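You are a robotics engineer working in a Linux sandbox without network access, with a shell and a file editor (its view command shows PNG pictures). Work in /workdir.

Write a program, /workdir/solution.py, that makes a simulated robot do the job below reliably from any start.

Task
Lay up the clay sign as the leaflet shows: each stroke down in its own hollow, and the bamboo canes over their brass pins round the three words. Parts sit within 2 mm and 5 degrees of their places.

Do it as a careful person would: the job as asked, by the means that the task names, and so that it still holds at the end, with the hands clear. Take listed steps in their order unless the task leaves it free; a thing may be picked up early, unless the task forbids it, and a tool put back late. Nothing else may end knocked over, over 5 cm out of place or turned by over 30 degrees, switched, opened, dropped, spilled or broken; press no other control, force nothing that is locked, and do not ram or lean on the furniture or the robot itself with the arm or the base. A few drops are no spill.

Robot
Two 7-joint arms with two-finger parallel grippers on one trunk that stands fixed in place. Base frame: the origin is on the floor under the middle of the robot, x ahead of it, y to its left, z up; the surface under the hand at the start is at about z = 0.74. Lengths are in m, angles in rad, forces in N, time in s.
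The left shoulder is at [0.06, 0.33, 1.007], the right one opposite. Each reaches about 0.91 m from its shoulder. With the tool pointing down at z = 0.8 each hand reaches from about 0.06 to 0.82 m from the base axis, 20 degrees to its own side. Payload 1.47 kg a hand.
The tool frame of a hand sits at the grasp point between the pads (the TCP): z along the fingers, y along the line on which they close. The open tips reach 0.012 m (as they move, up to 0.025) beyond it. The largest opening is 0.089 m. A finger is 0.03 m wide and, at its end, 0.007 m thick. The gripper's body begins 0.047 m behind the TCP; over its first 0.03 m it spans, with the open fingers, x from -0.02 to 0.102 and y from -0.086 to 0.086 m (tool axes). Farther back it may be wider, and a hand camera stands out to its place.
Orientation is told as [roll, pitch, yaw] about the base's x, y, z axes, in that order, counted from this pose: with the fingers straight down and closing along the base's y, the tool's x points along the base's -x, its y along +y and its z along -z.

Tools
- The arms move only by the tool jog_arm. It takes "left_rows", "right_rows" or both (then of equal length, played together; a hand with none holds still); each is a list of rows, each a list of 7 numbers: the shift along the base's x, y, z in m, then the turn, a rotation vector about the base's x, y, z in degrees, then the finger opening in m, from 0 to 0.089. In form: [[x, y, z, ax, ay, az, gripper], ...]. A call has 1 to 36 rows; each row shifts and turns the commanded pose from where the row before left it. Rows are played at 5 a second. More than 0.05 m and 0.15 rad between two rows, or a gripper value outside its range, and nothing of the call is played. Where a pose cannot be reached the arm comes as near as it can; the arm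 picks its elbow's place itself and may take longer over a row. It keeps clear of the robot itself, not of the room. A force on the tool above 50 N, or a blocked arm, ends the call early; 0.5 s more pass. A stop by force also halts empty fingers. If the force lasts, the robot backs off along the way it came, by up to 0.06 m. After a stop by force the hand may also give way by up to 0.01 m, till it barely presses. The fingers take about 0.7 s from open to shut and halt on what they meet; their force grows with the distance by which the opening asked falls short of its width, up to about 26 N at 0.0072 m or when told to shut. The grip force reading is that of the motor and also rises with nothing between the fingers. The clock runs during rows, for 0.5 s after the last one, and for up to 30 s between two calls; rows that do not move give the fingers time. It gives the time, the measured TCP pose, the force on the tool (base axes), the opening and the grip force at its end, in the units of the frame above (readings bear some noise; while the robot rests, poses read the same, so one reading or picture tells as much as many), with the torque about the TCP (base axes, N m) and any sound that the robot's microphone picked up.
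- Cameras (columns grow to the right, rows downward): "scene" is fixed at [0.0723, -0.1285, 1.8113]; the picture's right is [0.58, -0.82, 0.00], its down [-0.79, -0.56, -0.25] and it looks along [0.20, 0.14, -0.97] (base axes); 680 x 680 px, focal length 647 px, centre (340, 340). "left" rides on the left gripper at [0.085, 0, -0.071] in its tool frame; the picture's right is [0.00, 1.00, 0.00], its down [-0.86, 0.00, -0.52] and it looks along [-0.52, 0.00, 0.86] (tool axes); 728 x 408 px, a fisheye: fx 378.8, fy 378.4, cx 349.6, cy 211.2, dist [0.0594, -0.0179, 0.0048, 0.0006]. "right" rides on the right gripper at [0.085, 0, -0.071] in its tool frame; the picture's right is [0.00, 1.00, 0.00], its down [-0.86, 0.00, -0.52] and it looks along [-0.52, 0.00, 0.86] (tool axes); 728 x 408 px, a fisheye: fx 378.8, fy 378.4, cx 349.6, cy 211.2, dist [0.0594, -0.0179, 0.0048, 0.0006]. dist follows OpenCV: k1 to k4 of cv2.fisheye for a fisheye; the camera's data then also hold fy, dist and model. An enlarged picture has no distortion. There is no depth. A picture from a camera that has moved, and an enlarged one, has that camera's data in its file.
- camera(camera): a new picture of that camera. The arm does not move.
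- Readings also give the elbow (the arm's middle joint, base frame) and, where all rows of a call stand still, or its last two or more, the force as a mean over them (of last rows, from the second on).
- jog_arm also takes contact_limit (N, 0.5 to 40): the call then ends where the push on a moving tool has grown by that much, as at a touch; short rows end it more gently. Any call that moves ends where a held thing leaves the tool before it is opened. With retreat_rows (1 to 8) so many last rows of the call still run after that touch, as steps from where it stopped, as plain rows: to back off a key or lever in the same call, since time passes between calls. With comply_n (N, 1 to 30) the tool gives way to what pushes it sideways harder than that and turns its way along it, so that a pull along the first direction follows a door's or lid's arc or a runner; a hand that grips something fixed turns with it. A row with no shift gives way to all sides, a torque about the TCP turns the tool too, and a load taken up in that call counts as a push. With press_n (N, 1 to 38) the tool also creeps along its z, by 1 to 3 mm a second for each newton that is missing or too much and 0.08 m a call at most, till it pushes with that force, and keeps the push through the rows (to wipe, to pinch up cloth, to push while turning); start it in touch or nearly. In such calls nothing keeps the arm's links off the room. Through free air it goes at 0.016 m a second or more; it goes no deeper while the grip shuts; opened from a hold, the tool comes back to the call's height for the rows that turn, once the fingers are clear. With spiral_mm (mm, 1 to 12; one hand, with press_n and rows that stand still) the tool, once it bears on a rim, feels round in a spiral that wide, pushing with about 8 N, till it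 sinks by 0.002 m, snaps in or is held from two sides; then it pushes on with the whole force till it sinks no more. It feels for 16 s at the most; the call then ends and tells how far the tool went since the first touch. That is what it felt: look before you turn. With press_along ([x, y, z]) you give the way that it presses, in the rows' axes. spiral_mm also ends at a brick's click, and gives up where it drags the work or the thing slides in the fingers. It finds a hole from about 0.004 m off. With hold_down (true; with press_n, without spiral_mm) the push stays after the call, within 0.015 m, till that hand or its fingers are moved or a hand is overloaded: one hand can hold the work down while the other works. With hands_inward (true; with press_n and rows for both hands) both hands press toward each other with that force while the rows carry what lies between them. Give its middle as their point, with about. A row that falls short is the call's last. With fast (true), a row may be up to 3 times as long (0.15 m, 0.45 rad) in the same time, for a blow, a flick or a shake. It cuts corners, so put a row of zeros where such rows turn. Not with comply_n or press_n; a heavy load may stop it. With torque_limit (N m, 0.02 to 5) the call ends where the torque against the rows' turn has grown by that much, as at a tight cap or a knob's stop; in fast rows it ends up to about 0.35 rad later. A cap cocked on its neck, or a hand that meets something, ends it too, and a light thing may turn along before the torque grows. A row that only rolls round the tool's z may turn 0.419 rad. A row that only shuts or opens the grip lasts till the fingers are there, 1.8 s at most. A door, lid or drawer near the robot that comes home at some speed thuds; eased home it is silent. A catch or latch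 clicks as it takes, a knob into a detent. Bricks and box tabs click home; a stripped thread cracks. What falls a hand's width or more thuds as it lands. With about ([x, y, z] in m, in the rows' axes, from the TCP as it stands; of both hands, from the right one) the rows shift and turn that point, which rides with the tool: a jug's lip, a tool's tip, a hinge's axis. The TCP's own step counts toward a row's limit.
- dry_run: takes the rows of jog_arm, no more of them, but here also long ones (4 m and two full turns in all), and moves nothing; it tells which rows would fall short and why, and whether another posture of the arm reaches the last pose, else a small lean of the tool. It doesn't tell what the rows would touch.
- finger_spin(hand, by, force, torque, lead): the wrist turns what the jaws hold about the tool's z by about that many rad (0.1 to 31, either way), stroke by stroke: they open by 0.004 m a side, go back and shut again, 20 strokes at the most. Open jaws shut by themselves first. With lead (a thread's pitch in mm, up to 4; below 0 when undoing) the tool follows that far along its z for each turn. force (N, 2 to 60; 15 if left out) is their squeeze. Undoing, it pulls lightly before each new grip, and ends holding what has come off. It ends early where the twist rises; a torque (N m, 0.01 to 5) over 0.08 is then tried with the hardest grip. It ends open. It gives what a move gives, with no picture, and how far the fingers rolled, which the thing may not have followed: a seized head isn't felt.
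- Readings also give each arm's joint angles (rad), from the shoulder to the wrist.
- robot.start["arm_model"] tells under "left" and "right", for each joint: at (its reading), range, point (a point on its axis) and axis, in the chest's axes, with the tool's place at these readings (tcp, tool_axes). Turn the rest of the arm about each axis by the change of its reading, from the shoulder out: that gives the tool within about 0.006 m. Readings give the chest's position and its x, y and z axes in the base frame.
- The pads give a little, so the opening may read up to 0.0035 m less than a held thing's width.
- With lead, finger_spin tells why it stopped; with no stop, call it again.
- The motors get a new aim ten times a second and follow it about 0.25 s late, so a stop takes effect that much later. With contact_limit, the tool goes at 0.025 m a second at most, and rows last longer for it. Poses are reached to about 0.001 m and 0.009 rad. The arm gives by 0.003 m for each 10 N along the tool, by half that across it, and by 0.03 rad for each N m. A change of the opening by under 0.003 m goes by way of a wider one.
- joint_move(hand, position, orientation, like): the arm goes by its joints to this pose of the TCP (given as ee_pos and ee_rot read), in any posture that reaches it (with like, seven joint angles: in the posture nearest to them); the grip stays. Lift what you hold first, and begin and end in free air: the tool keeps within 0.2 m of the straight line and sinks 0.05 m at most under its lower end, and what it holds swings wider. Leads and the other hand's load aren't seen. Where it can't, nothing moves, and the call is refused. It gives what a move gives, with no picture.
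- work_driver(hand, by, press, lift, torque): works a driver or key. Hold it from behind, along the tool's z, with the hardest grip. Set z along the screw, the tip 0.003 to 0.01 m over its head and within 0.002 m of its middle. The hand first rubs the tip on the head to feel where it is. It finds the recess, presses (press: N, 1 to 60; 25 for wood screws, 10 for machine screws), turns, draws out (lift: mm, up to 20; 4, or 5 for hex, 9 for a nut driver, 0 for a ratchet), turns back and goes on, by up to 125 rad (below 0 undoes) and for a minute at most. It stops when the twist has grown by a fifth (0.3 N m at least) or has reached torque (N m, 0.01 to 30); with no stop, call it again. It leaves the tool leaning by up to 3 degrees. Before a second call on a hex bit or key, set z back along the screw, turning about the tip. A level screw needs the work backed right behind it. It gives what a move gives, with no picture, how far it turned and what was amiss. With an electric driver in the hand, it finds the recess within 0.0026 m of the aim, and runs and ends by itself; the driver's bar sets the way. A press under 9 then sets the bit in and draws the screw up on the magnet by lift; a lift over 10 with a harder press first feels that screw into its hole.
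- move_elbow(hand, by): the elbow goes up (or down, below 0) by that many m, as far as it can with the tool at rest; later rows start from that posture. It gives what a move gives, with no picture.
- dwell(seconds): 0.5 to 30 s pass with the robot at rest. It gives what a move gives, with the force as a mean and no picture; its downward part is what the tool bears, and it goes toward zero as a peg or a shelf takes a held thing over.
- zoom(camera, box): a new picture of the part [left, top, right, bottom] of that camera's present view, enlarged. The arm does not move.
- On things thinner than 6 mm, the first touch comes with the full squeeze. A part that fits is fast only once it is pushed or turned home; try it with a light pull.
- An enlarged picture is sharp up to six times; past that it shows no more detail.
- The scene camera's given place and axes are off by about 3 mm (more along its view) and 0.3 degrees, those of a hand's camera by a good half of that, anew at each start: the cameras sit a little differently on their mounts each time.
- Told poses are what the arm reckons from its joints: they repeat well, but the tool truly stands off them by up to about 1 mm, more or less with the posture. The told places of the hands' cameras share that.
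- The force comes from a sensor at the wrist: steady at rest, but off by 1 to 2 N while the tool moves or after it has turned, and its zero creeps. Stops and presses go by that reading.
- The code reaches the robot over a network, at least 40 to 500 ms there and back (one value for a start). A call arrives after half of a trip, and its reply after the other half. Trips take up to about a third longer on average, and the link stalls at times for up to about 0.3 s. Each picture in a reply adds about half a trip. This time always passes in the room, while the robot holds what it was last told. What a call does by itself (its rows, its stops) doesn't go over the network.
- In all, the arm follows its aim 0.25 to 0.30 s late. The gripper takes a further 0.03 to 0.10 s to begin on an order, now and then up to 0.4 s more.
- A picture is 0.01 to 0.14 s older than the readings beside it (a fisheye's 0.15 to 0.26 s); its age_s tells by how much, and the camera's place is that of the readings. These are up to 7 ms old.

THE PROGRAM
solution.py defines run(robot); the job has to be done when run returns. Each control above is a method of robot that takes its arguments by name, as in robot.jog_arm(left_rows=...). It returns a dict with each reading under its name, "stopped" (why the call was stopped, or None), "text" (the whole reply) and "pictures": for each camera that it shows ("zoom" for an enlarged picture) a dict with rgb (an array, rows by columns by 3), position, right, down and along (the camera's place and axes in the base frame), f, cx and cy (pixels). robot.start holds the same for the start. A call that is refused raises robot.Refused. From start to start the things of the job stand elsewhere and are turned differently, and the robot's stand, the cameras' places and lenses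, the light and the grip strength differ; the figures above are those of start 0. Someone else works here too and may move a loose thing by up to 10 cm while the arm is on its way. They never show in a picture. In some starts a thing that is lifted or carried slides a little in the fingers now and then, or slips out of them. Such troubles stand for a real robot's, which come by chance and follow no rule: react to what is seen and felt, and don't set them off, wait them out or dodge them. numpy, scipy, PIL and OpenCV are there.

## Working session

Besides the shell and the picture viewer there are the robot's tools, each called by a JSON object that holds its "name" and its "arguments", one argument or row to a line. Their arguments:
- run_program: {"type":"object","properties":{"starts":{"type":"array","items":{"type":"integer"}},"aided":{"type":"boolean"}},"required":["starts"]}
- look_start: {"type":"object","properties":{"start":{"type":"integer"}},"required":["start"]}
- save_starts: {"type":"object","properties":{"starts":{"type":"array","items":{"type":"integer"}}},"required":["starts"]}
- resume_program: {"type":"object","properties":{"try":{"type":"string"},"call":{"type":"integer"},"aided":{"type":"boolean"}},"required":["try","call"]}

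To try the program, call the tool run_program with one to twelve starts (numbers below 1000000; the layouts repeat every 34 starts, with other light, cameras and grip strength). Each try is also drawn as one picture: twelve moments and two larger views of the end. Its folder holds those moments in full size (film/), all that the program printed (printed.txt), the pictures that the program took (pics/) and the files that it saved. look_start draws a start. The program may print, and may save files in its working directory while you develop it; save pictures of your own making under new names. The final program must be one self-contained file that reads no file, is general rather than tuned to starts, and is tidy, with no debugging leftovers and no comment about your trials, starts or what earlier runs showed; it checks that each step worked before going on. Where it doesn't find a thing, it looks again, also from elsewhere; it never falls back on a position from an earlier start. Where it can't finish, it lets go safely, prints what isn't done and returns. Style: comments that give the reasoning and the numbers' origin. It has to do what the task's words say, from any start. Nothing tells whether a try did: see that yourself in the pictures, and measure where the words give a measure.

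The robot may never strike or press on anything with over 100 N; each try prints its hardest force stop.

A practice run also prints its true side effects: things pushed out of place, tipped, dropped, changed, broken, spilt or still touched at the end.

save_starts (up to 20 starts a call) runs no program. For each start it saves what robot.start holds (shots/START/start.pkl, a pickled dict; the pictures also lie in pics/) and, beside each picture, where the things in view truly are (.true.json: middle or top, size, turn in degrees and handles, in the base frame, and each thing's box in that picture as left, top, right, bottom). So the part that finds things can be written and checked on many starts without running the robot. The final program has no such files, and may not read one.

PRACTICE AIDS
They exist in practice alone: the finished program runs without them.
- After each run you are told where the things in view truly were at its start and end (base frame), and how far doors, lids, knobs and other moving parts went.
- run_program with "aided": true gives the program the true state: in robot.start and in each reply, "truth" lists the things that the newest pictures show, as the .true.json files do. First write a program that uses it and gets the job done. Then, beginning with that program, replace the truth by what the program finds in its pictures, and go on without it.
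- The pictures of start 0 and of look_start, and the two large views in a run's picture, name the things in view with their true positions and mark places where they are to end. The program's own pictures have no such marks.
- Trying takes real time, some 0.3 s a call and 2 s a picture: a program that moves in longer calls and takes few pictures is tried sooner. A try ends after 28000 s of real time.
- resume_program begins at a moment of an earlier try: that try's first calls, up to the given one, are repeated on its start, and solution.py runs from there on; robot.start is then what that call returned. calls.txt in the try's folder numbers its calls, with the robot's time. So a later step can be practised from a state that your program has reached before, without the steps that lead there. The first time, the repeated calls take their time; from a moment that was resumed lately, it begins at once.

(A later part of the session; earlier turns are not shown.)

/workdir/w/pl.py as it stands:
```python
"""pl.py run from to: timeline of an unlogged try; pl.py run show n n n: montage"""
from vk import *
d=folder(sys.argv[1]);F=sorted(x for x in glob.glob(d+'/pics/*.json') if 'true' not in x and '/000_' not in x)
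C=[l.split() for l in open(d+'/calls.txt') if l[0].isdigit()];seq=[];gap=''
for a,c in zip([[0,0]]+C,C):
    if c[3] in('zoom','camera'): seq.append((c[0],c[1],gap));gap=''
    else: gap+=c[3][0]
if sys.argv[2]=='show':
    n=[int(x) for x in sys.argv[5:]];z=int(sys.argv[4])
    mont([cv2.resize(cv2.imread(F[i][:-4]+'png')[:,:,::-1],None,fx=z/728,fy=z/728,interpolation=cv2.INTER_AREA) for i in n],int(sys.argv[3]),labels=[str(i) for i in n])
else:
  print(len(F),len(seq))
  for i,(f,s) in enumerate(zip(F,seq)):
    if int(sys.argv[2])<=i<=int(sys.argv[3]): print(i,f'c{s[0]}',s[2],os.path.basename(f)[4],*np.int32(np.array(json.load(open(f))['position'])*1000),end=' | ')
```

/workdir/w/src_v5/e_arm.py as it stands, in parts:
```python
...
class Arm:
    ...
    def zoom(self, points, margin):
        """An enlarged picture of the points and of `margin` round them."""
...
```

```bash
cd /workdir/w; cat src/c_view.py
```

```text
# ---------------------------------------------------------------------------
# Pictures
# ---------------------------------------------------------------------------

def colour_score(rgb, colour):
    """Above zero where a pixel, balanced so that the wood is grey, has the colour.

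    Ratios of the channels are used because they hold in shadow too. Each limit
    lies halfway between the backgrounds and the palest sheen of the colour.
    """
    red, green, blue = np.moveaxis(np.log(rgb + 4), -1, 0)
    warm, cool = red - green, blue - green
    if colour == "red":
        return warm - 0.28
    if colour == "green":
        return np.minimum(-warm - 0.22, 0.42 - cool)
    if colour == "blue":
        return cool - 0.45
    if colour == "bamboo":
        return np.minimum(-cool - 1.3 * warm - 0.17, warm + 0.25)
    if colour == "white":
        return np.minimum(cool - 0.17, green - np.log(70))
    return np.log(70) - green  # the black fingers


# Channel weights that are near zero on the backgrounds and, being linear, have
# their steepest slope exactly on a blurred edge.
CONTRAST = {"red": (1, -1, 0), "green": (-1, 1, 0), "blue": (0, -1, 1),
            "bamboo": (-0.5, 1.5, -1), "black": (0, -1, 0)}


# A solid that spoils the sight lines that meet it within `depth` times their length.
Screen = namedtuple("Screen", "pose solid depth", defaults=[1])


def told_pose(picture):
    axes = np.array([picture[axis] for axis in ("right", "down", "along")]).T
    return pose(picture["position"], Rotation.from_matrix(axes).as_matrix())


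class View:
    """A picture, balanced to the colour of the wood, with its camera's pose."""

    def __init__(self, picture, frame, wood=(1, 1, 1)):
        self.pose = frame
        self.rgb = picture["rgb"] / np.float32(wood)
        self.size = np.array(self.rgb.shape[1::-1])
        self.focal = np.array([picture["f"], picture.get("fy", picture["f"])])
        self.bend = picture.get("dist") if picture.get("model") == "fisheye" else None
        self.centre = np.array([picture["cx"], picture["cy"]]) - 0.5  # to array indices
        self.screens = []

    @property
    def eye(self):
        return self.pose[:3, 3]

    def project(self, points):
        local = carry(inverse(self.pose), points)
        if self.bend is None:
            scale = 1 / np.maximum(local[..., 2], 1e-6)
        else:
            radius = np.maximum(length(local[..., :2]), 1e-9)
            slant = np.arctan2(radius, local[..., 2])
            scale = slant * np.polyval([*self.bend[::-1], 1], slant ** 2) / radius
        return local[..., :2] * scale[..., None] * self.focal + self.centre

    def nearer(self, frame, rise):
        """A pose shifted along the line of sight till it is so much higher."""
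        sight = self.eye - frame[:3, 3]
        return pose(sight * rise / sight[2]) @ frame

    def holds(self, pixels):
        return ((pixels >= 1) & (pixels <= self.size - 2)).all(-1)

    def behind(self, screens):
        view = copy(self)
        view.screens = self.screens + list(screens)
        return view

    def shows(self, points):
        """Whether the points are in the picture and not screened."""
        seen = self.holds(self.project(points))
        for frame, solid, depth in self.screens:
            back = inverse(frame)
            seen &= solid.entry(carry(back, self.eye), carry(back, points)) >= depth
        return seen

    def sample(self, pixels):
        return cv2.remap(self.rgb, pixels.astype(np.float32), None, cv2.INTER_LINEAR)

    def profiles(self, points, normals, reach):
        """Colours along the normals to `reach` either way, but 5 pixels at least.

        Returns the offsets in metres, the colours, and which lie in the picture.
        """
        pixels = self.project(points)
        slope = (self.project(points + 0.1 * MM * normals) - pixels) / (0.1 * MM)
        offsets = np.maximum(reach, 5 / length(slope))[:, None] * np.linspace(-1, 1, 41)
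        grid = pixels[:, None] + offsets[..., None] * slope[:, None]
        return offsets, self.sample(grid), self.holds(grid)


def peak_offset(offsets, values, near, span):
    """The offset of each row's highest value within `span` samples of `near`."""
    rows, columns = np.arange(len(values)), np.arange(values.shape[1])
    best = np.where(abs(columns - near[:, None]) <= span, values, -np.inf).argmax(1)
    best = np.clip(best, 1, values.shape[1] - 2)
    before, top, after = (values[rows, best + shift] for shift in (-1, 0, 1))
    between = 0.5 * (after - before) / np.maximum(2 * top - before - after, 1e-6)
    return offsets[rows, best] + np.clip(between, -1, 1) * (offsets[:, 1] - offsets[:, 0])


def falling(values):
    return -gaussian_filter1d(values, 1.2, axis=1, order=1, mode="nearest")


def colour_gaps(view, points, normals, colour, reach):
    """How far out along each normal the colour ends; NaN where it doesn't within reach."""
    if not len(points):
        return np.zeros(0)
    offsets, rgb, valid = view.profiles(points, normals, reach)
    inside = gaussian_filter1d(colour_score(rgb, colour), 1, axis=1) > 0
    leaves = inside[:, :-1] & ~inside[:, 1:] & valid[:, :-1] & np.roll(valid, -2, 1)[:, :-1]
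    nearest = np.where(leaves, abs(offsets[:, :-1]), np.inf).argmin(1)
    gaps = peak_offset(offsets, falling(rgb @ CONTRAST[colour]), nearest, 3)
    return np.where(leaves.any(1), gaps, np.nan)


def dark_gaps(view, points, normals, reach):
    """How far out along each normal it gets darker, which profiles are whole, and the
    colours on both sides. Where a rim's wall shows there are two steps; the rim is the first.
    """
    if not len(points):
        return np.zeros(0), np.zeros(0, bool), np.zeros((2, 0, 3))
    offsets, rgb, valid = view.profiles(points, normals, reach)
    drop = falling(rgb.mean(2))
    strong = (drop > 0.5 * drop.max(1, keepdims=True)) & (drop >= np.roll(drop, -1, 1))
    first = strong.argmax(1)
    sides = rgb[np.arange(len(first)), np.clip([first - 6, first + 6], 0, 40)]
    good = (first > 1) & (first < 39) & (sides[1].mean(1) < 0.88 * sides[0].mean(1))
    return np.where(good, peak_offset(offsets, drop, first, 1), np.nan), valid.all(1), sides


def outline_gaps(shape, frame, view, reach):
    """A shape's outline points and normals, and how far out the picture has each.

    A flank seen at under 25 degrees may mirror the ground instead of showing
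    its colour, so there the colour may end at its foot or at its top.
    """
    eye = carry(inverse(frame), view.eye)
    points, normals = shape.outline(eye)
    up = np.sign(eye[2]) * Z
    facing = (unit(eye - points) * unit(normals * (1, 1, 0))).sum(1)
    grazed = (normals @ up < -0.005) & (facing < np.sin(25 * DEG))
    tops = carry(frame, points + shape.flank * grazed[:, None] * up)
    points, normals = carry(frame, points), normals @ frame[:3, :3].T
    seen = view.shows(points)
    points, tops, normals = points[seen], tops[seen], normals[seen]
    gaps, top_gaps = (colour_gaps(view, at, normals, shape.colour, reach) for at in (points, tops))
    higher = np.isnan(gaps) | (abs(top_gaps) < abs(gaps))
    return np.where(higher[:, None], tops, points), normals, np.where(higher, top_gaps, gaps)


def ring_gaps(shape, frame, view, reach):
    """The same for the edges of a cane's dark rings, which fix it lengthwise.

    A ring is 1.5 mm wide and stands 0.5 mm proud, so it hides its far foot.
    """
    eye = carry(inverse(frame), view.eye)
    middles, outward = np.tile(shape.rings, (2, 1)), np.tile(shape.ring_normals, (2, 1))
    inward = np.repeat([X, -X], len(shape.rings), axis=0)
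    sight = unit(middles - eye)
    far_side = sight[:, :1] * inward[:, :1] < 0
    points = middles - 0.75 * MM * inward + 0.5 * MM * outward * far_side
    normals = unit(np.cross(np.cross(inward, outward), sight)) @ frame[:3, :3].T
    points = carry(frame, points)
    seen = view.shows(points) & ((sight * outward).sum(1) < -0.35)
    return points[seen], normals[seen], colour_gaps(view, points[seen], normals[seen],
                                                    shape.colour, reach)


def sighted(edges, frame, view):
    """Those points of some edges (points, outward normals, tangents) that a view shows."""
    points = carry(frame, edges[0])
    seen = view.shows(points)
    outward, along = (vectors[seen] @ frame[:3, :3].T for vectors in edges[1:])
    normals = unit(np.cross(along, points[seen] - view.eye))
    return points[seen], normals * np.sign((normals * outward).sum(1))[:, None]


def hole_gaps(shape, frame, view, reach):
    """The same for the rims of a cane's holes, which tell which side is up."""
    facing = unit(carry(inverse(frame), view.eye) - shape.holes[0])[:, 2] > 0.45
    points, normals = sighted([column[facing] for column in shape.holes], frame, view)
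    return points, normals, dark_gaps(view, points, normals, min(reach, 2 * MM))[0]


def part_gaps(shape, frame, view, reach):
    kinds = [outline_gaps] + [ring_gaps, hole_gaps] * isinstance(shape, Cane)
    found = [gaps_of(shape, frame, view, reach) for gaps_of in kinds]
    return [np.concatenate(column) for column in zip(*found)]


def finger_gaps(edges, frame, view, reach):
    """The same for edges of the black fingers."""
    points, normals = sighted(edges, frame, view)
    return points, normals, colour_gaps(view, points, normals, "black", reach)


def rim_gaps(frame, view, reach):
    """The same for the rims of the sign's white tiles and of their hollows."""
    points, normals = sighted(RIMS, frame, view)
    gaps, free, sides = dark_gaps(view, points, normals, reach)
    for colour in COLOURS:  # a part in front of the rim says nothing about it
        free &= (colour_score(sides, colour) < 0).all(0)
    return points[free], normals[free], gaps[free]


class Fit:
    """A pose brought to agree with the edges in some views.

    gaps_of(frame, view, reach) measures the edges. The search narrows from
    `reach` to half a millimetre. `spread` (m, rad; along and about `axes`) is how
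    far the pose may be from `prior`, and `slack` how far the earlier cameras may
    be off the last. An edge is good to a third of a pixel and to `blur`.
    """

    def __init__(self, gaps_of, prior, views, reach, spread, slack=0.0, axes=np.eye(3),
                 blur=0.03 * MM):
        frame, shifts = prior, np.zeros((len(views), 3))
        weights = np.diag(np.r_[np.broadcast_to(spread[0], 3), np.broadcast_to(spread[1], 3),
                                [slack] * (shifts.size - 3), [0] * 3, 0.06 * MM].clip(1e-6) ** -2)
        both = np.kron(np.eye(2), axes)
        weights[:6, :6] = both @ weights[:6, :6] @ both.T
        reaches = [reach]
        while reaches[-1] > 0.5 * MM:
            reaches.append(max(0.65 * reaches[-1], 0.5 * MM))
        for reach in [reach] + reaches + reaches[-1:]:
            rows, gaps, grain = [], [], []
            for index, view in enumerate(views):
                shifted = pose(shifts[index]) @ frame
                points, normals, gap = gaps_of(shifted, view, reach)
                row = np.zeros((len(gap), len(weights)))
                row[:, :6] = np.c_[normals, np.cross(points - shifted[:3, 3], normals)]
                row[:, 6 + 3 * index:9 + 3 * index] = normals
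                row[:, -1] = 1  # all edges may seem a little too far out or in
                rows.append(row)
                gaps.append(gap)
                grain.append(blur + 0.3 * length(points - view.eye) / view.focal[0])
            rows, gaps, grain = np.vstack(rows), np.concatenate(gaps), np.concatenate(grain)
            off = np.r_[frame[:3, 3] - prior[:3, 3], turn_between(prior, frame), shifts.ravel(), 0]
            step = self.solve(rows, gaps, grain, (reach - 0.5 * MM) / 3, weights, off)
            frame = pose(step[:3]) @ turn(step[3:6], frame[:3, 3]) @ frame
            shifts += step[6:-1].reshape(-1, 3)
        misses = np.nan_to_num(abs(gaps - rows @ step) / grain, nan=np.inf)
        self.pose = frame
        self.swell = step[-1]  # DEV
        self.count = len(gaps)
        self.agreement = np.mean(misses < 3) if self.count >= 12 else 0.0
        self.misfit = np.mean(np.minimum(misses, 6) ** 2) if self.count >= 12 else 36.0

    @staticmethod
    def solve(rows, gaps, grain, tolerance, weights, off):
        """One robust least-squares step. Some eight neighbouring points err alike."""
        found = np.isfinite(gaps)
        rows, gaps, grain = rows[found], gaps[found], grain[found]
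        step = np.zeros(len(weights))
        for widen in (6, 3, 1.5, 1):
            miss = (gaps - rows @ step) / (widen * (2 * grain + tolerance))
            trust = 1 / (8 * (grain + tolerance / 4) ** 2 * (1 + miss ** 2) ** 2)
            step = np.linalg.solve(rows.T * trust @ rows + weights,
                                   rows.T @ (trust * gaps) - weights @ off)
        return step


def fit_part(shape, frame, views, reach, **options):
    return Fit(partial(part_gaps, shape), frame, views, reach, **options)


def fit_sign(frame, views, reach, **options):
    return Fit(rim_gaps, frame, views, reach, **options)
```

```bash
cd /workdir/w; export OMP_NUM_THREADS=1 OPENBLAS_NUM_THREADS=1; python pl.py 15.2022 75 170; echo; head -5 ../runs/015_start2022/calls.txt | cut -c1-300; ls ../runs/015_start2022
```

```text
138 138
75 c247 j z 535 -323 891 | 76 c249 j z 575 -247 889 | 77 c255 jjjjj z 554 127 889 | 78 c261 jjjjj z 470 152 900 | 79 c264 jj z 532 638 892 | 80 c266 j z 456 599 892 | 81 c272 jjjjj z 601 -7 887 | 82 c278 jjjjj z 524 -41 897 | 83 c281 jm z 403 -165 890 | 84 c283 j z 489 -159 890 | 85 c290 jjjjjm z 466 68 885 | 86 c296 jjjjj z 447 151 898 | 87 c298 j z 330 299 889 | 88 c300 j z 410 269 888 | 89 c306 jjjjj z 610 397 887 | 90 c312 jjjjj z 577 317 898 | 91 c314 j z 601 316 897 | 92 c316 j z 631 396 897 | 93 c317  z 631 396 897 | 94 c320 jm z 330 -23 889 | 95 c322 j z 408 -53 890 | 96 c328 jjjjj z 641 270 888 | 97 c334 jjjjj z 610 190 897 | 98 c337 jj z 207 229 890 | 99 c339 j z 286 260 890 | 100 c341 j z 206 267 891 | 101 c343 j z 286 298 890 | 102 c349 jjjjj l 289 375 1191 | 103 c350  z 289 375 1190 | 104 c353 jj z 206 237 890 | 105 c355 j z 286 270 889 | 106 c357 j z 207 272 890 | 107 c359 j z 286 303 891 | 108 c365 jjjjj l 287 369 1191 | 109 c366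  z 287 369 1191 | 110 c369 jj z 208 261 889 | 111 c371 j z 286 291 889 | 112 c377 jjjjj l 288 363 1191 | 113 c378  z 288 363 1191 | 114 c381 jm z 207 244 888 | 115 c383 j z 284 277 887 | 116 c385 j z 370 173 891 | 117 c387 j z 290 141 890 | 118 c393 jjjjj z 557 146 889 | 119 c399 jjjjj z 527 65 900 | 120 c401 j z 294 -119 896 | 121 c403 j z 377 -138 895 | 122 c405 j z 381 -112 887 | 123 c407 j z 450 -162 886 | 124 c410 jj z 416 -182 888 | 125 c412 j z 417 -184 888 | 126 c418 jjjjj z 609 18 889 | 127 c424 jjjjj z 579 -60 899 | 128 c427 jj z 282 285 891 | 129 c429 j z 364 316 890 | 130 c435 jjjjj z 589 309 899 | 131 c441 jjjjj z 507 279 899 | 132 c443 j z 238 280 891 | 133 c445 j z 317 309 891 | 134 c451 jjjjj z 461 309 899 | 135 c457 jjjjj z 381 281 899 | 136 c459 j l 624 207 1031 | 137 c460  z 624 207 1031 | 
1 0.1 s camera
2 1.7 s jog_arm
3 3.6 s jog_arm
4 3.7 s zoom
5 5.7 s jog_arm
calls.txt
film
film.png
pics
printed.txt
solution.py
```

```bash
cd /workdir/w; export OMP_NUM_THREADS=1 OPENBLAS_NUM_THREADS=1; python pl.py 15.2022 show 3 480 89 90 92 98 99 101 103 107 111 115 117 118
```

```text
(no output)
```

View /workdir/w/m.png

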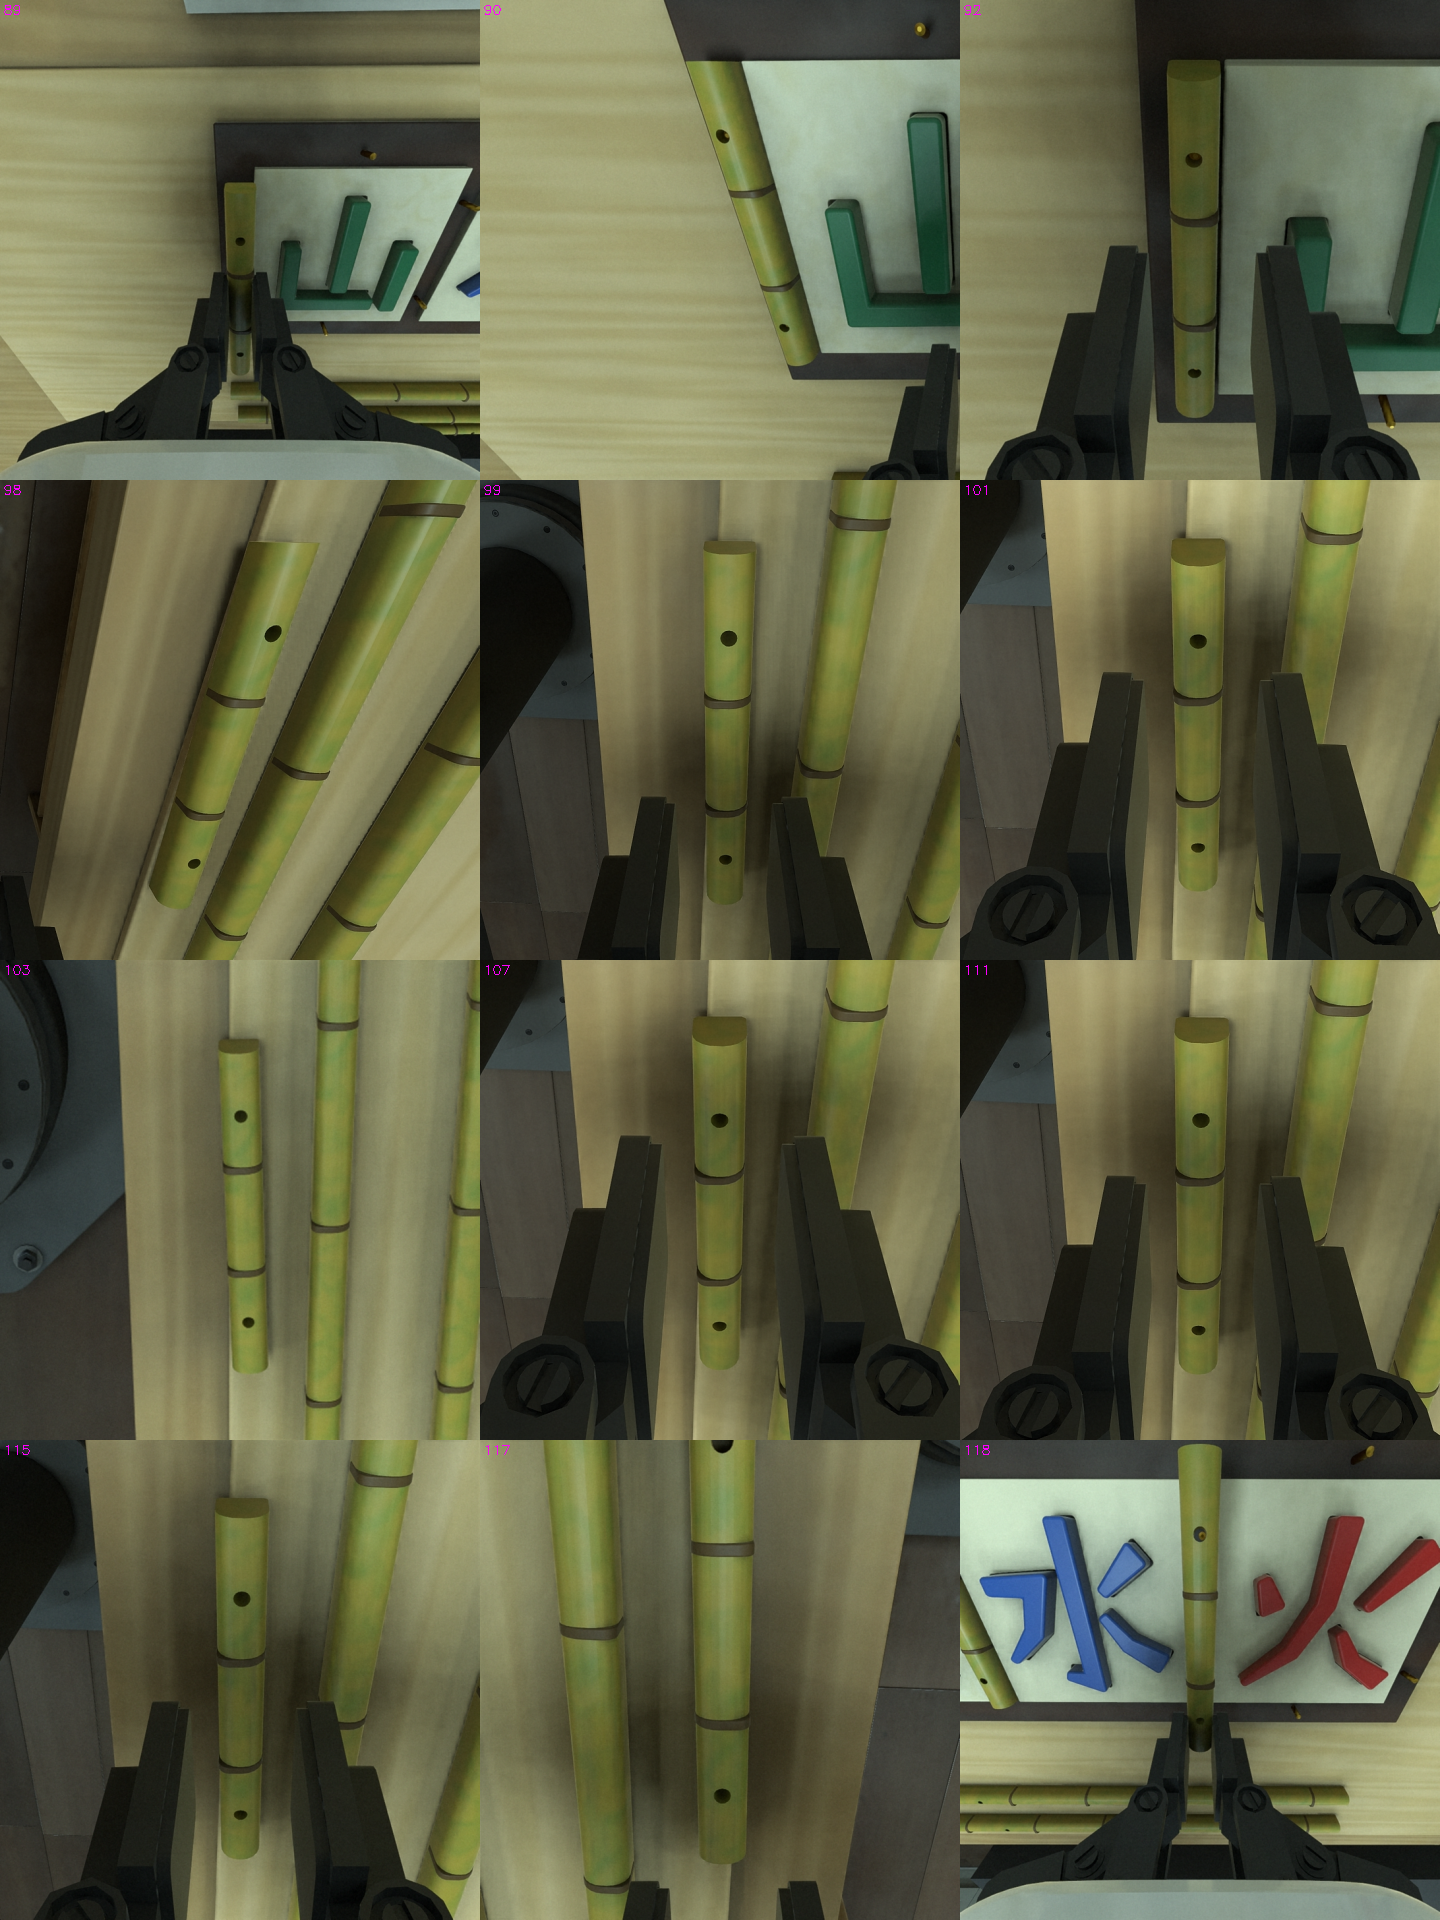

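```bash
cd /workdir/w; sed -n '322,326p;343,349p;359,365p;371,377p;387,391p' ../runs/015_start2022/calls.txt | tr '\n' ';'; echo; cat src/g_plan.py
```

```text
322 536.1 s zoom;323 539.5 s jog_arm;324 541.9 s jog_arm;325 543.2 s jog_arm;326 544.7 s jog_arm;343 579.8 s zoom;344 586.1 s jog_arm;345 588.9 s jog_arm;346 590.2 s jog_arm;347 594.8 s jog_arm;348 597.2 s jog_arm;349 597.4 s camera;359 618.2 s zoom;360 623.9 s jog_arm;361 626.6 s jog_arm;362 627.9 s jog_arm;363 632.4 s jog_arm;364 634.5 s jog_arm;365 634.7 s camera;371 647.0 s zoom;372 652.5 s jog_arm;373 655.1 s jog_arm;374 656.4 s jog_arm;375 660.9 s jog_arm;376 663.2 s jog_arm;377 663.4 s camera;387 685.5 s zoom;388 690.5 s jog_arm;389 692.9 s jog_arm;390 694.2 s jog_arm;391 695.7 s jog_arm;

# ---------------------------------------------------------------------------
# Choosing grips and places. Costs are rough risks: 1 is worth a detour.
# ---------------------------------------------------------------------------

STANDOFF = 45 * MM   # parts are looked at from, and carried at, this height: a slip is no fall
FINGER_ROOM = 4 * MM   # on each side of a part as the fingers come down
RELEASE = 1.7 * MM     # on each side when letting go among other parts
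DETOUR = 4.0           # the cost of setting a part down on the way and taking it anew

# The tool's pose in the frame of the held part, and how it is canted from that when it closes.
Grip = namedtuple("Grip", "tool width cost cant", defaults=[pose()])


@lru_cache
def grips(shape, approach, bare):
    """The ways to close on a shape from a direction, leaving `bare` free beyond the tips."""
    found = []
    pad = FINGER_HALF - PAD_INSET
    for normal in (normal for normal in shape.normals if abs(normal @ approach) < 0.05):
        across = unit(np.cross(normal, approach))
        axes = pose(axes=np.c_[across, np.cross(approach, across), approach])
        x, y, z = carry(inverse(axes), shape.skin).T
        tip = min(z.max() - bare, z.min() + 25 * MM)
        x, y = x[z < tip - PAD_INSET], y[z < tip - PAD_INSET]
        for middle in np.linspace(x.min() - pad + 4 * MM, x.max() + pad - 4 * MM, 25):
            between = abs(x - middle) < pad
            if not between.any():
                continue
            sides = y[between].min(), y[between].max()
            width = sides[1] - sides[0]
            touched = [x[between & (abs(y - side) < 0.25 * MM)] for side in sides]
            # The pads must press opposite each other, or the part turns as they close;
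            # where it widens past their edge, it is held by friction alone.
            opposed = min(map(max, touched)) - max(map(min, touched))
            widening = (np.ptp(y[abs(x - middle) < pad + 4 * MM]) - width) / (4 * MM)
            if opposed < -0.5 * MM or widening > 0.45 or width > 0.07:
                continue
            lever = abs(min(map(max, touched)) - opposed / 2)
            cost = (lever / max(shape.radius, 0.04) + 2 * widening + width / 0.06
                    + 0.5 * max(1 - opposed / (10 * MM), 0)
                    + max(1 - max(map(np.ptp, touched)) / (20 * MM), 0))
            tool = axes @ pose((middle, np.mean(sides), tip - tip_reach(width)))
            found += [Grip(tool @ turn(roll * Z), width, cost) for roll in (0, np.pi)]
    return sorted(found, key=lambda grip: grip.cost)


def heading_of(grip):
    return tuple(grip.tool[:3, 0].round(2))


def backed(tool, distance=STANDOFF):
    return tool @ pose(-distance * Z)


def raised(frame, height=STANDOFF):
    return pose(height * Z) @ frame


def crowding(clearance):
    """No cost from 4 mm of room upward, and 2 at a touch."""
    return 2 * max(1 - clearance / (4 * MM), 0) ** 2


def feasible(bench, arm, opening, *stops):
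    """Whether an arm can go through these poses, clear of the leaflet and the wall."""
    hand = hand_points(round(opening, 3))
    return all(map(arm.reaches, stops)) and all(
        bench.leaflet.clearance(carry(tool, hand)) > 8 * MM for tool in arm.way(stops, 20 * MM))


def cheapest(options, extra):
    """The (cost, choice) that is least once the costly extra(choice) has been added."""
    best = np.inf, None
    for cost, choice in sorted(options, key=lambda option: option[0]):
        if cost >= best[0]:
            break
        best = min(best, (cost + extra(choice), choice), key=lambda option: option[0])
    return best


def plan_way(bench, arm, target):
    """The shortest way that keeps hand and load 25 mm off everything tall, and from dipping."""
    bulk = hand_points(round(max(arm.width, arm.opening), 3))
    bulk = np.vstack([bulk, arm.load.points[::5]]) if arm.load else bulk

    def room(tool):
        points = carry(tool, bulk)
        return min(bench.leaflet.clearance(points), 25 * MM,
                   length(points[:, None, :2] - arm.columns).min() - 0.07)

    def escape(tool, aside, before):
        """From beside the leaflet, away from its side; then to before its front."""
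        x, y, _ = tool[:3, 3] - (bench.leaflet.front, bench.leaflet.middle, 0)
        shifts = [(0, np.sign(y) * aside * (x > -0.05), 0)]
        shifts += [(min(-before - x, 0), shifts[0][1], 0)]
        return [pose(shift) @ tool for shift in shifts if any(shift)]

    enough = min(room(arm.tool), room(target)) - 2 * MM
    ways = []
    for aside, before in ((0, -1), (0, 0.08), (0.05, 0.1), (0.1, 0.15), (0.05, 0.22)):
        stops = [*escape(arm.tool, aside, before), *escape(target, aside, before)[::-1], target]
        ways.append((min(map(room, arm.way([arm.tool, *stops], 20 * MM))), stops))
        if ways[-1][0] > enough:
            break
    way = arm.way([arm.tool, *max(ways, key=lambda way: way[0])[1]], STRIDE)
    lows = [carry(tool, bulk)[:, 2].min() for tool in way]
    floor = min(lows[0], lows[-1], TABLE + 2 * STANDOFF)
    return [raised(tool, max(floor - low, 0)) for tool, low in zip(way, lows)][1:]


def plan_laying(bench, arm, start, goal, grip):
    """(cost, pose on the sign) for laying a part that is held by this grip."""
    there = Part(goal.shape, bench.sign @ goal.pose)
    opening = grip.width + 2 * RELEASE

    def cost(home):
        tool = bench.sign @ home @ grip.tool
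        plumb = angle(tool[:3, 2], -Z) < 6 * DEG
        if not (plumb and feasible(bench, arm, opening, tool, raised(tool))):
            return np.inf
        room = hand_clearance(tool, opening, bench.obstacles(there, start, tiles=False))
        return crowding(room) + arm.effort(start.pose @ grip.tool, tool) if room > 0 else np.inf

    return cheapest([(0, goal.pose @ twin) for twin in goal.shape.twins], cost)


def plan_meeting(bench, shape, holds):
    """(cost, pose in the air) at which both arms, left first, can have their (arm, grip)."""
    left, right = (grip.tool for _, grip in holds)
    across = unit(right[:3, 2] - left[:3, 2])
    ahead = unit(np.cross(left[:3, 2] + right[:3, 2] + 0.01 * left[:3, 0], across))
    facing = inverse(pose(axes=np.c_[ahead, across, np.cross(ahead, across)]))
    bulk = np.vstack([shape.points] + [carry(backed(grip.tool, back), hand_points(grip.width))
                                       for _, grip in holds for back in (0, STANDOFF)])
    # Low over the board in case it slips, but far enough out for the wrists to clear the trunk.
    place = pose(max(bench.sign[0, 3] - 0.16, 0.42) * X)
    floor = bench.board + STANDOFF + shape.droop
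    bulk, options = Convex(bulk).points, []
    for yaw, pitch in product(np.arange(-75, 76, 15) * DEG, np.arange(-180, 180, 20) * DEG):
        frame = place @ turn(yaw * Z) @ turn(pitch * Y) @ facing
        frame = raised(frame, floor - carry(frame, bulk)[:, 2].min())
        wrists = [carry(frame @ tool, -WRIST_BEHIND * Z) for tool in (left, right)]
        upward = (frame @ left)[2, 2]
        if upward < 0.1 and wrists[0][1] - wrists[1][1] > 0.22:
            strain = sum(arm.strain(frame @ grip.tool) for arm, grip in holds)
            options.append((2 * strain + 0.3 * abs(yaw) + 3 * (frame[2, 3] - bench.board)
                            + (upward + 1) / 2, frame))

    def reach(frame):
        possible = bench.leaflet.clearance(carry(frame, shape.points)) > 0.02 and all(
            feasible(bench, arm, WIDEST, frame @ grip.tool, backed(frame @ grip.tool, 3 * STANDOFF))
            for arm, grip in holds)
        return 0 if possible else np.inf

    return cheapest(options, reach)


def plan_passing(bench, giver, taker, shape, grip):
    """(cost, the taker's grip, pose in the air) for giving a held part a quarter turn.

    The taker comes from its top, or from its side if it is held from below.
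    """
    approaches = shape.rests[2:] if grip.tool[2, 2] > 0.7 else [-Z]
    others = [other for rest in approaches for other in grips(shape, tuple(rest), shape.bare)]
    given = carry(grip.tool, hand_points(grip.width + 2 * FINGER_ROOM))
    given = np.vstack([given, carry(grip.tool, hand_points(grip.width))])
    tried = set()
    for other in sorted(others, key=lambda other: other.cost):
        # The taker's camera must not have to look through the giver's fingers.
        hidden = (carry(grip.tool, tip_reach(0) * Z) - other.tool[:3, 3]) @ other.tool[:3, 0] > 0
        if not hidden and heading_of(other) not in tried and all(
                hand_clearance(other.tool, other.width + room, points) > 2 * MM
                for points in (given[::13], given) for room in (0, 2 * FINGER_ROOM)):
            tried.add(heading_of(other))
            holds = [(giver, grip), (taker, other)][::giver.outward]
            cost, frame = plan_meeting(bench, shape, holds)
            if frame is not None:
                room = hand_clearance(other.tool, other.width, given)
                return cost + other.cost + crowding(room), other, frame
    return np.inf, None, None


def leaning(square):
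    """Grips with the hand leant over, to reach farther or nearer or to keep off the leaflet.

    Of each heading, the best and the outermost of the square grips are leant.
    """
    for heading in {heading_of(grip) for grip in square}:
        alike = [grip for grip in square if heading_of(grip) == heading]
        along = [grip.tool[:3, 3] @ heading for grip in alike]
        for index, pitch, roll in product({0, np.argmin(along), np.argmax(along)},
                                          np.arange(-30, 31, 10) * DEG,
                                          np.arange(-20, 21, 5) * DEG):
            tool, width, cost, _ = alike[index]
            tips = (tip_reach(width) - 3 * MM) * Z
            yield Grip(tool @ turn(pitch * Y, tips), width, cost + 2 * abs(pitch) + 30 * roll ** 2,
                       turn(roll * X, tips))


def grounded(bench, part, candidates):
    """The grips, each lifted till the hand clears the ground, if it still bites by 3.5 mm.

    Beside or across the board's edge, the inner finger may come down on the board;
    only from the leaflet on backward is there surely none.
    """
    rest, outward = part.rest(), bench.outward(part)
    up = -part.pose[:3, :3] @ rest
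    foot = (part.points @ up).min()
    for grip in candidates:
        tool, local = part.pose @ grip.tool @ grip.cant, hand_points(grip.width + 2 * FINGER_ROOM)
        hand = carry(tool, local)
        outer = ((np.sign(local[:, 1]) * (tool[:3, 1] @ outward) > 0.5)
                 | (hand[:, 0] > bench.leaflet.front + 0.02))
        lift = max((bench.board + 1.2 * MM - BOARD_THICK * outer - hand[:, 2]).max() / up[2],
                   foot + 2 * MM - (hand @ up).min(), 0)
        x, y, z = carry(inverse(pose(lift * up) @ tool), part.points).T
        depth = (tip_reach(grip.width) - z) * (abs(x) < FINGER_HALF - 3 * MM)
        bite = min(depth[side * y > grip.width / 4].max(initial=0) for side in (-1, 1))
        if bite > 3.5 * MM:
            yield grip._replace(tool=pose(-lift * rest) @ grip.tool,
                                cost=grip.cost + 5 * max(1 - bite / (8 * MM), 0))


def plan_pick(bench, arms, part, goal, chance):
    """The (arm, grip) to take a part with; chance() varies the choice after failures."""
    obstacles = bench.obstacles(part, without=part)

    def options(candidates):
        for grip in grounded(bench, part, candidates):
            tool = part.pose @ grip.tool @ grip.cant
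            for arm in (arm for arm in arms if arm.reaches(tool)):
                yield grip.cost + arm.effort(arm.tool, tool) + chance(), (arm, grip)

    def taking(choice):
        arm, grip = choice
        tool, opening = part.pose @ grip.tool @ grip.cant, grip.width + 2 * FINGER_ROOM
        if not feasible(bench, arm, opening, backed(tool), tool, raised(tool)):
            return np.inf
        return crowding(hand_clearance(tool, opening, obstacles))

    def taking_on(choice):
        (arm, grip), cost = choice, taking(choice)
        if cost == np.inf:
            return cost
        if part.upright:
            return cost + min(plan_laying(bench, arm, part, goal, grip)[0], DETOUR)
        return cost + min(plan_passing(bench, arm, arms[arm is arms[0]], part.shape, grip)[0],
                          3 * DETOUR)

    shape, rest = part.shape, part.rest()
    square = grips(shape, tuple(rest), shape.bare if part.upright else 2 * MM)
    if np.ptp(shape.points @ rest) > 22 * MM:  # standing, it leaves the other hand its lower end
        square = square + grips(shape, tuple(rest), 13 * MM)
    choice = (cheapest(options(square), taking_on)[1]
              or cheapest(options(leaning(square)), taking)[1])
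    if choice is None:
        raise Hitch("neither hand can reach it")
    return choice


def plan_spot(bench, arm, next_arms):
    """A pose on the board for the held part, with room round it and in reach of a next arm."""
    step, corner, size = 4 * MM, np.array([0, -0.8]), (400, 250)

    def cells(points):
        return np.clip((points[..., :2] - corner) / step, 0, np.array(size[::-1]) - 1)

    def area(points):
        return fill([cv2.convexHull(np.float32(cells(points)))], size)

    plate = carry(bench.sign, at_height(rectangle(SIGN_HALF), 0))
    free = area(np.vstack([bench.spread, plate]))
    free[:, int(cells(plate)[:, 0].max()):] = 0  # the board ends close behind the sign
    for points in [plate] + [part.points for part in bench.loose]:
        free &= ~area(points)
    room = cv2.distanceTransform(free, cv2.DIST_L2, 3) * step
    spots = at_height(np.argwhere(room[::3, ::3] > 0.01)[:, ::-1] * 3 * step + corner, 0)

    shape = arm.load.shape
    flat = pose(axes=Part(shape, arm.tool @ arm.load.pose).levelled(down=arm.tool[:3, 2])[:3, :3])
    flat = raised(flat, bench.board - carry(flat, shape.points)[:, 2].min())
    options = []
    for yaw in np.arange(-180, 180, 15) * DEG:
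        frame = turn(yaw * Z) @ flat
        covered = cells(spots[:, None] + carry(frame, shape.skin[::23])).astype(int)
        least = room[covered[..., 1], covered[..., 0]].min(1)
        costs = (10 * np.maximum(1 - least / 0.035, 0) ** 2 + 0.1 * abs(yaw)
                 + 3 * length((spots - bench.sign[:3, 3])[:, :2]))
        options += [(cost, pose(spot) @ frame) for cost, spot in zip(costs, spots)]

    def reach(frame):
        tool = frame @ inverse(arm.load.pose)
        if not feasible(bench, arm, arm.width + 2 * FINGER_ROOM, tool, raised(tool)):
            return np.inf
        above = pose(frame[:3, 3] + 0.1 * Z) @ turn(np.pi * Z) @ DOWNWARD
        return 0 if any(other.reaches(above) for other in next_arms) else 2 * DETOUR

    return cheapest(options, reach)[1]
```

```bash
cd /workdir/w; export OMP_NUM_THREADS=1 OPENBLAS_NUM_THREADS=1; cat > ../solution.py <<'E'
def run(robot):
    print(robot.start["text"])
    print(robot.start["stopped"])
    for side in ("left", "right"):
        robot.camera(camera=side)
        robot.zoom(camera=side, box=[230, 140, 470, 400])
E
python pl.py 15.4113 40 66; echo; python pl.py 15.7412 95 140
```

```text
125 125
40 c76 jjjjj z 569 233 887 | 41 c80 jjj z 569 235 887 | 42 c86 jjjjj z 538 315 897 | 43 c88 j z 649 544 884 | 44 c90 j z 735 543 883 | 45 c96 jjjjj z 552 200 886 | 46 c103 jjjjjj l 467 356 1190 | 47 c104  z 467 356 1190 | 48 c106 j z 528 136 908 | 49 c108 j z 557 214 898 | 50 c109  z 557 214 898 | 51 c111 j z 414 519 874 | 52 c113 j z 498 528 875 | 53 c115 j z 557 510 892 | 54 c117 j z 474 532 892 | 55 c123 jjjjj z 557 110 888 | 56 c129 jjjjj z 501 47 897 | 57 c132 jj z 406 -285 886 | 58 c134 j z 407 -200 885 | 59 c136 j z 482 -258 893 | 60 c138 j z 481 -173 893 | 61 c143 jjjj r 400 -358 1192 | 62 c144  z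 400 -358 1192 | 63 c145  z 400 -358 1192 | 64 c148 jj z 506 -86 899 | 65 c150 j z 562 -148 891 | 66 c157 jjjjjm z 601 110 887 | 
121 121
95 c299 jjjjj z 561 46 888 | 96 c305 jjjjj z 532 126 900 | 97 c307 j z 355 -157 891 | 98 c309 j z 316 -230 891 | 99 c315 jjjjj z 556 -80 888 | 100 c321 jjjjj z 527 0 900 | 101 c323 j z 237 185 891 | 102 c325 j z 316 216 890 | 103 c331 jjjjj z 540 210 900 | 104 c337 jjjjj z 461 181 900 | 105 c339 j z 190 178 890 | 106 c341 j z 269 208 890 | 107 c347 jjjjj z 416 211 899 | 108 c351 jjm l 634 107 1191 | 109 c354 jm l 705 99 1190 | 110 c356 j l 358 -135 1190 | 111 c359 jm l 705 398 1191 | 112 c361 j l 506 100 1190 | 113 c364 jm l 213 -215 1190 | 114 c366 j l 505 398 1190 | 115 c374 jjjjjjj z 272 188 894 | 116 c376 j z 352 217 893 | 117 c382 jjjjj z 414 210 900 | 118 c388 jjjjj z 335 180 900 | 119 c390 j l 578 107 1030 | 120 c391  z 578 107 1030 | 
```

{"name": "resume_program", "arguments": {
  "try": "015_start2022",
  "call": 345
}}

```text
start 2022: the program ran to its end; ended at 590 s after 4 calls; force stops 0; side effects: cane long1 is still touched; picture: runs/017_start2022/film.png
truly, at the start (base frame, m): three-square sign middle [0.525, 0.21, 0.756], turned -90.0 degrees; long straight green stroke middle [0.466, 0.542, 0.753], turned -107.0 degrees; angled green stroke middle [0.419, 0.476, 0.753], turned 41.0 degrees; short straight green stroke middle [0.277, 0.356, 0.751], turned 156.0 degrees; hooked blue stroke middle [0.315, -0.092, 0.754], turned -143.0 degrees; angled blue stroke middle [0.277, 0.467, 0.751], turned 4.0 degrees; short blue stroke middle [0.485, -0.169, 0.754], turned 144.0 degrees; curved blue stroke middle [0.614, 0.548, 0.753], turned 170.0 degrees; drop red stroke middle [0.46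, -0.084, 0.754], turned -10.0 degrees; short red stroke middle [0.527, 0.54, 0.753], turned 93.0 degrees; long curved red stroke middle [0.58, -0.069, 0.754], turned -125.0 degrees; curved red stroke middle [0.49, -0.242, 0.747], turned -149.0 degrees; short bamboo cane middle [0.41, 0.355, 0.753], turned -90.0 degrees; short bamboo cane middle [0.29, 0.176, 0.753], turned -88.0 degrees; short bamboo cane middle [0.41, 0.065, 0.754], turned -90.0 degrees; short bamboo cane middle [0.338, -0.2, 0.753], turned 56.0 degrees
truly, at the end (base frame, m): three-square sign middle [0.524, 0.209, 0.756], turned -90.0 degrees; long straight green stroke middle [0.535, 0.335, 0.76], turned -90.0 degrees; angled green stroke middle [0.513, 0.341, 0.76], turned -90.0 degrees; short straight green stroke middle [0.512, 0.3, 0.76], turned 90.0 degrees; hooked blue stroke middle [0.523, 0.213, 0.76], turned -90.0 degrees; angled blue stroke middle [0.522, 0.234, 0.76], turned -91.0 degrees; short blue stroke middle [0.546, 0.183, 0.76], turned -90.0 degrees; curved blue stroke middle [0.51, 0.18, 0.76], turned -90.0 degrees; drop red stroke middle [0.534, 0.112, 0.76], turned -90.0 degrees; short red stroke middle [0.543, 0.052, 0.76], turned -90.0 degrees; long curved red stroke middle [0.525, 0.101, 0.76], turned -90.0 degrees; curved red stroke middle [0.5, 0.057, 0.76], turned -90.0 degrees; short bamboo cane middle [0.525, 0.398, 0.76], turned 0.0 degrees; short bamboo cane middle [0.29, 0.176, 0.753], turned -88.0 degrees; short bamboo cane middle [0.525, 0.272, 0.76], turned 0.0 degrees; short bamboo cane middle [0.347, -0.229, 0.747], turned 33.0 degrees
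time: 588.9
left_ee_pos: [0.3201, 0.4298, 0.9874]
left_ee_rot: [0.0, -0.005, -2.489]
left_ft_force: [-0.3, 0.0, 0.0]
left_moment: [0.0, -0.04, 0.01]
left_gripper_width: 0.0156
left_grip_force: 0.0
left_joint angles: [-0.188, -0.696, -0.145, 2.573, -0.094, 1.267, 0.38]
left_elbow: [-0.087, 0.31, 1.265]
right_ee_pos: [0.2889, 0.2205, 0.7777]
right_ee_rot: [0.002, 0.0, -1.543]
right_ft_force: [0.0, 0.0, 1.0]
right_moment: [-0.01, -0.01, -0.01]
right_gripper_width: 0.0204
right_grip_force: 0.0
right_joint angles: [0.927, 0.681, 0.298, 1.679, -0.26, 0.82, -0.26]
right_elbow: [0.1818, -0.142, 1.203]
right joints allow a turn about the tool's z of: [4.014, -3.142]
chest position: [0.0001, 0.0, 1.007]
chest axes: [[1.0, 0.0, 0.0], [0.0, 1.0, 0.0], [0.0, 0.0, 1.0]]
stopped in row 9 (right hand): the force on the tool changed by as much as was asked; the commanded pose now lies on the row's line, as far along as the tool got
stopped in row 9 (right hand): the force on the tool changed by as much as was asked; the commanded pose now lies on the row's line, as far along as the tool got
```

```bash
cd /workdir/w; export OMP_NUM_THREADS=1 OPENBLAS_NUM_THREADS=1; sed -n '96,104p' ../runs/015_start4113/calls.txt | tr '\n' ';'; echo; sed -n '138,144p' ../runs/015_start4113/calls.txt | tr '\n' ';'; echo; cat fin.py; cat vk.py; python pl.py 15.11858 105 140
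```

```text
96 120.0 s zoom;97 121.7 s jog_arm;98 124.3 s jog_arm;99 125.8 s jog_arm;100 126.5 s jog_arm;101 127.7 s jog_arm;102 131.2 s jog_arm;103 131.3 s camera;104 131.7 s zoom;
138 187.5 s zoom;139 191.7 s jog_arm;140 193.3 s jog_arm;141 194.6 s jog_arm;142 198.5 s jog_arm;143 198.6 s camera;144 199.1 s zoom;
"""Last picture of each try, redrawn as a map of the sign."""
from vk import *
ims=[]
for d in sorted(glob.glob(f'/workdir/runs/{sys.argv[1]}_start*'),key=lambda d:int(d.split('start')[-1])):
    f=sorted(x for x in glob.glob(d+'/pics/*.json') if 'true' not in x)
    for g in f[::-1]:
        j=json.load(open(g))
        if 1.02<j['position'][2]<1.045 and j.get('model')!='fisheye': break
    v=View(dict(j,rgb=cv2.imread(g[:-4]+'png')[:,:,::-1]),told_pose(j));s=search_sign(v,np.array([.5,0,.759]))
    if s is None: s=min(search_sign.fits,key=lambda f:f.misfit).pose
    xx,yy=np.meshgrid(np.linspace(-.215,.215,430),np.linspace(.088,-.088,176))
    im=np.uint8(np.clip(v.sample(v.project(carry(s,np.dstack([xx,yy,xx*0+.014]))))*1.15,0,255)).copy()
    for x,y in PINS: cv2.circle(im,(int(16*(x/MM+214.5)),int(16*(87.5-y/MM))),16*6,(255,0,255),1,cv2.LINE_AA,4)
    cv2.putText(im,d.split('start')[-1]+('' if g==f[-1] else '*'),(2,12),0,.42,(255,255,255),1,cv2.LINE_AA);ims.append(im)
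while len(ims)%3: ims.append(ims[0]*0)
cv2.imwrite('m.png',np.vstack([np.hstack(ims[i:i+3]) for i in range(0,len(ims),3)])[:,:,::-1])
from core import *
import sys,pickle,json,os
def named(n): return n and [s for s in SHAPES if s.name==n][0]
def folder(run):
    r,s=str(run).split('.');return f'/workdir/runs/{int(r):03d}_start{s}'
def kept(run):
    d=folder(run)
    K=pickle.load(open(d+'/kept.pkl','rb'))
    J={}
    for f in glob.glob(d+'/pics/*.json'):
        if 'true' in f: continue
        j=json.load(open(f));J[(tuple(np.round(j['position'],4)),j['cx'],j['cy'],j.get('age_s'))]=f[:-4]+'png'
    def view(m):
        (pic,mount,wood,tool,width,n),screens=m
        f=J[(tuple(np.round(pic['position'],4)),pic['cx'],pic['cy'],pic['age_s'])]
        v=View(dict(pic,rgb=cv2.imread(f)[:,:,::-1]),mount if np.ndim(mount)==2 else told_pose(pic)@pose(mount),wood);v.screens=[Screen(p,Convex(P),d) for p,P,d in screens];v.tool=tool;v.n=n;v.width=width;v.file=f
        return v
    for k in K:
        k['shape']=named(k['shape']);k['n']=k['views'][-1][0][5];k['get']=lambda k=k:[view(m) for m in k['views']]
    return K
if __name__=='__main__':
    # vk.py ncols size  run:n|tag,... [full]
    ims=[];lab=[];size=int(sys.argv[2])
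    for a in sys.argv[3:]:
      if ':' not in a: continue
      run,sel=a.split(':');sel=sel.split(',')
      for k in kept(run):
        if str(k['n']) in sel or k['tag'] in sel:
            for v in k['get']():
                if k['shape']: ims.append(draw(v,k['shape'],k['prior' if 'prior' in sys.argv else 'pose'],size=size,crop='full' not in sys.argv))
                else: ims.append(cv2.resize(np.clip(v.rgb,0,255).astype(np.uint8),None,fx=size/728,fy=size/728,interpolation=cv2.INTER_AREA))
                lab.append(f"{run}:{v.n} {k['tag']}")
    mont(ims,int(sys.argv[1]),labels=lab)
129 129
105 c342 j z 313 216 891 | 106 c344 j z 233 151 891 | 107 c346 j z 314 181 891 | 108 c352 jjjjj z 539 176 902 | 109 c358 jjjjj z 460 146 900 | 110 c360 j z 189 179 891 | 111 c362 j z 269 209 890 | 112 c368 jjjjj z 413 213 902 | 113 c372 jjm r 321 110 1191 | 114 c375 jm r 395 99 1192 | 115 c377 j r 705 -250 1191 | 116 c380 jm r 344 145 1191 | 117 c383 jm r 194 99 1191 | 118 c385 j r 505 -250 1190 | 119 c388 jm r 252 207 1190 | 120 c390 j r 433 51 1191 | 121 c392 j r 490 -191 1192 | 122 c394 j r 375 105 1191 | 123 c401 jjjjjj z 280 149 894 | 124 c403 j z 359 179 895 | 125 c409 jjjjj z 414 177 902 | 126 c415 jjjjj z 334 147 898 | 127 c418 jj l 576 109 1031 | 128 c419  z 576 110 1031 | 
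```

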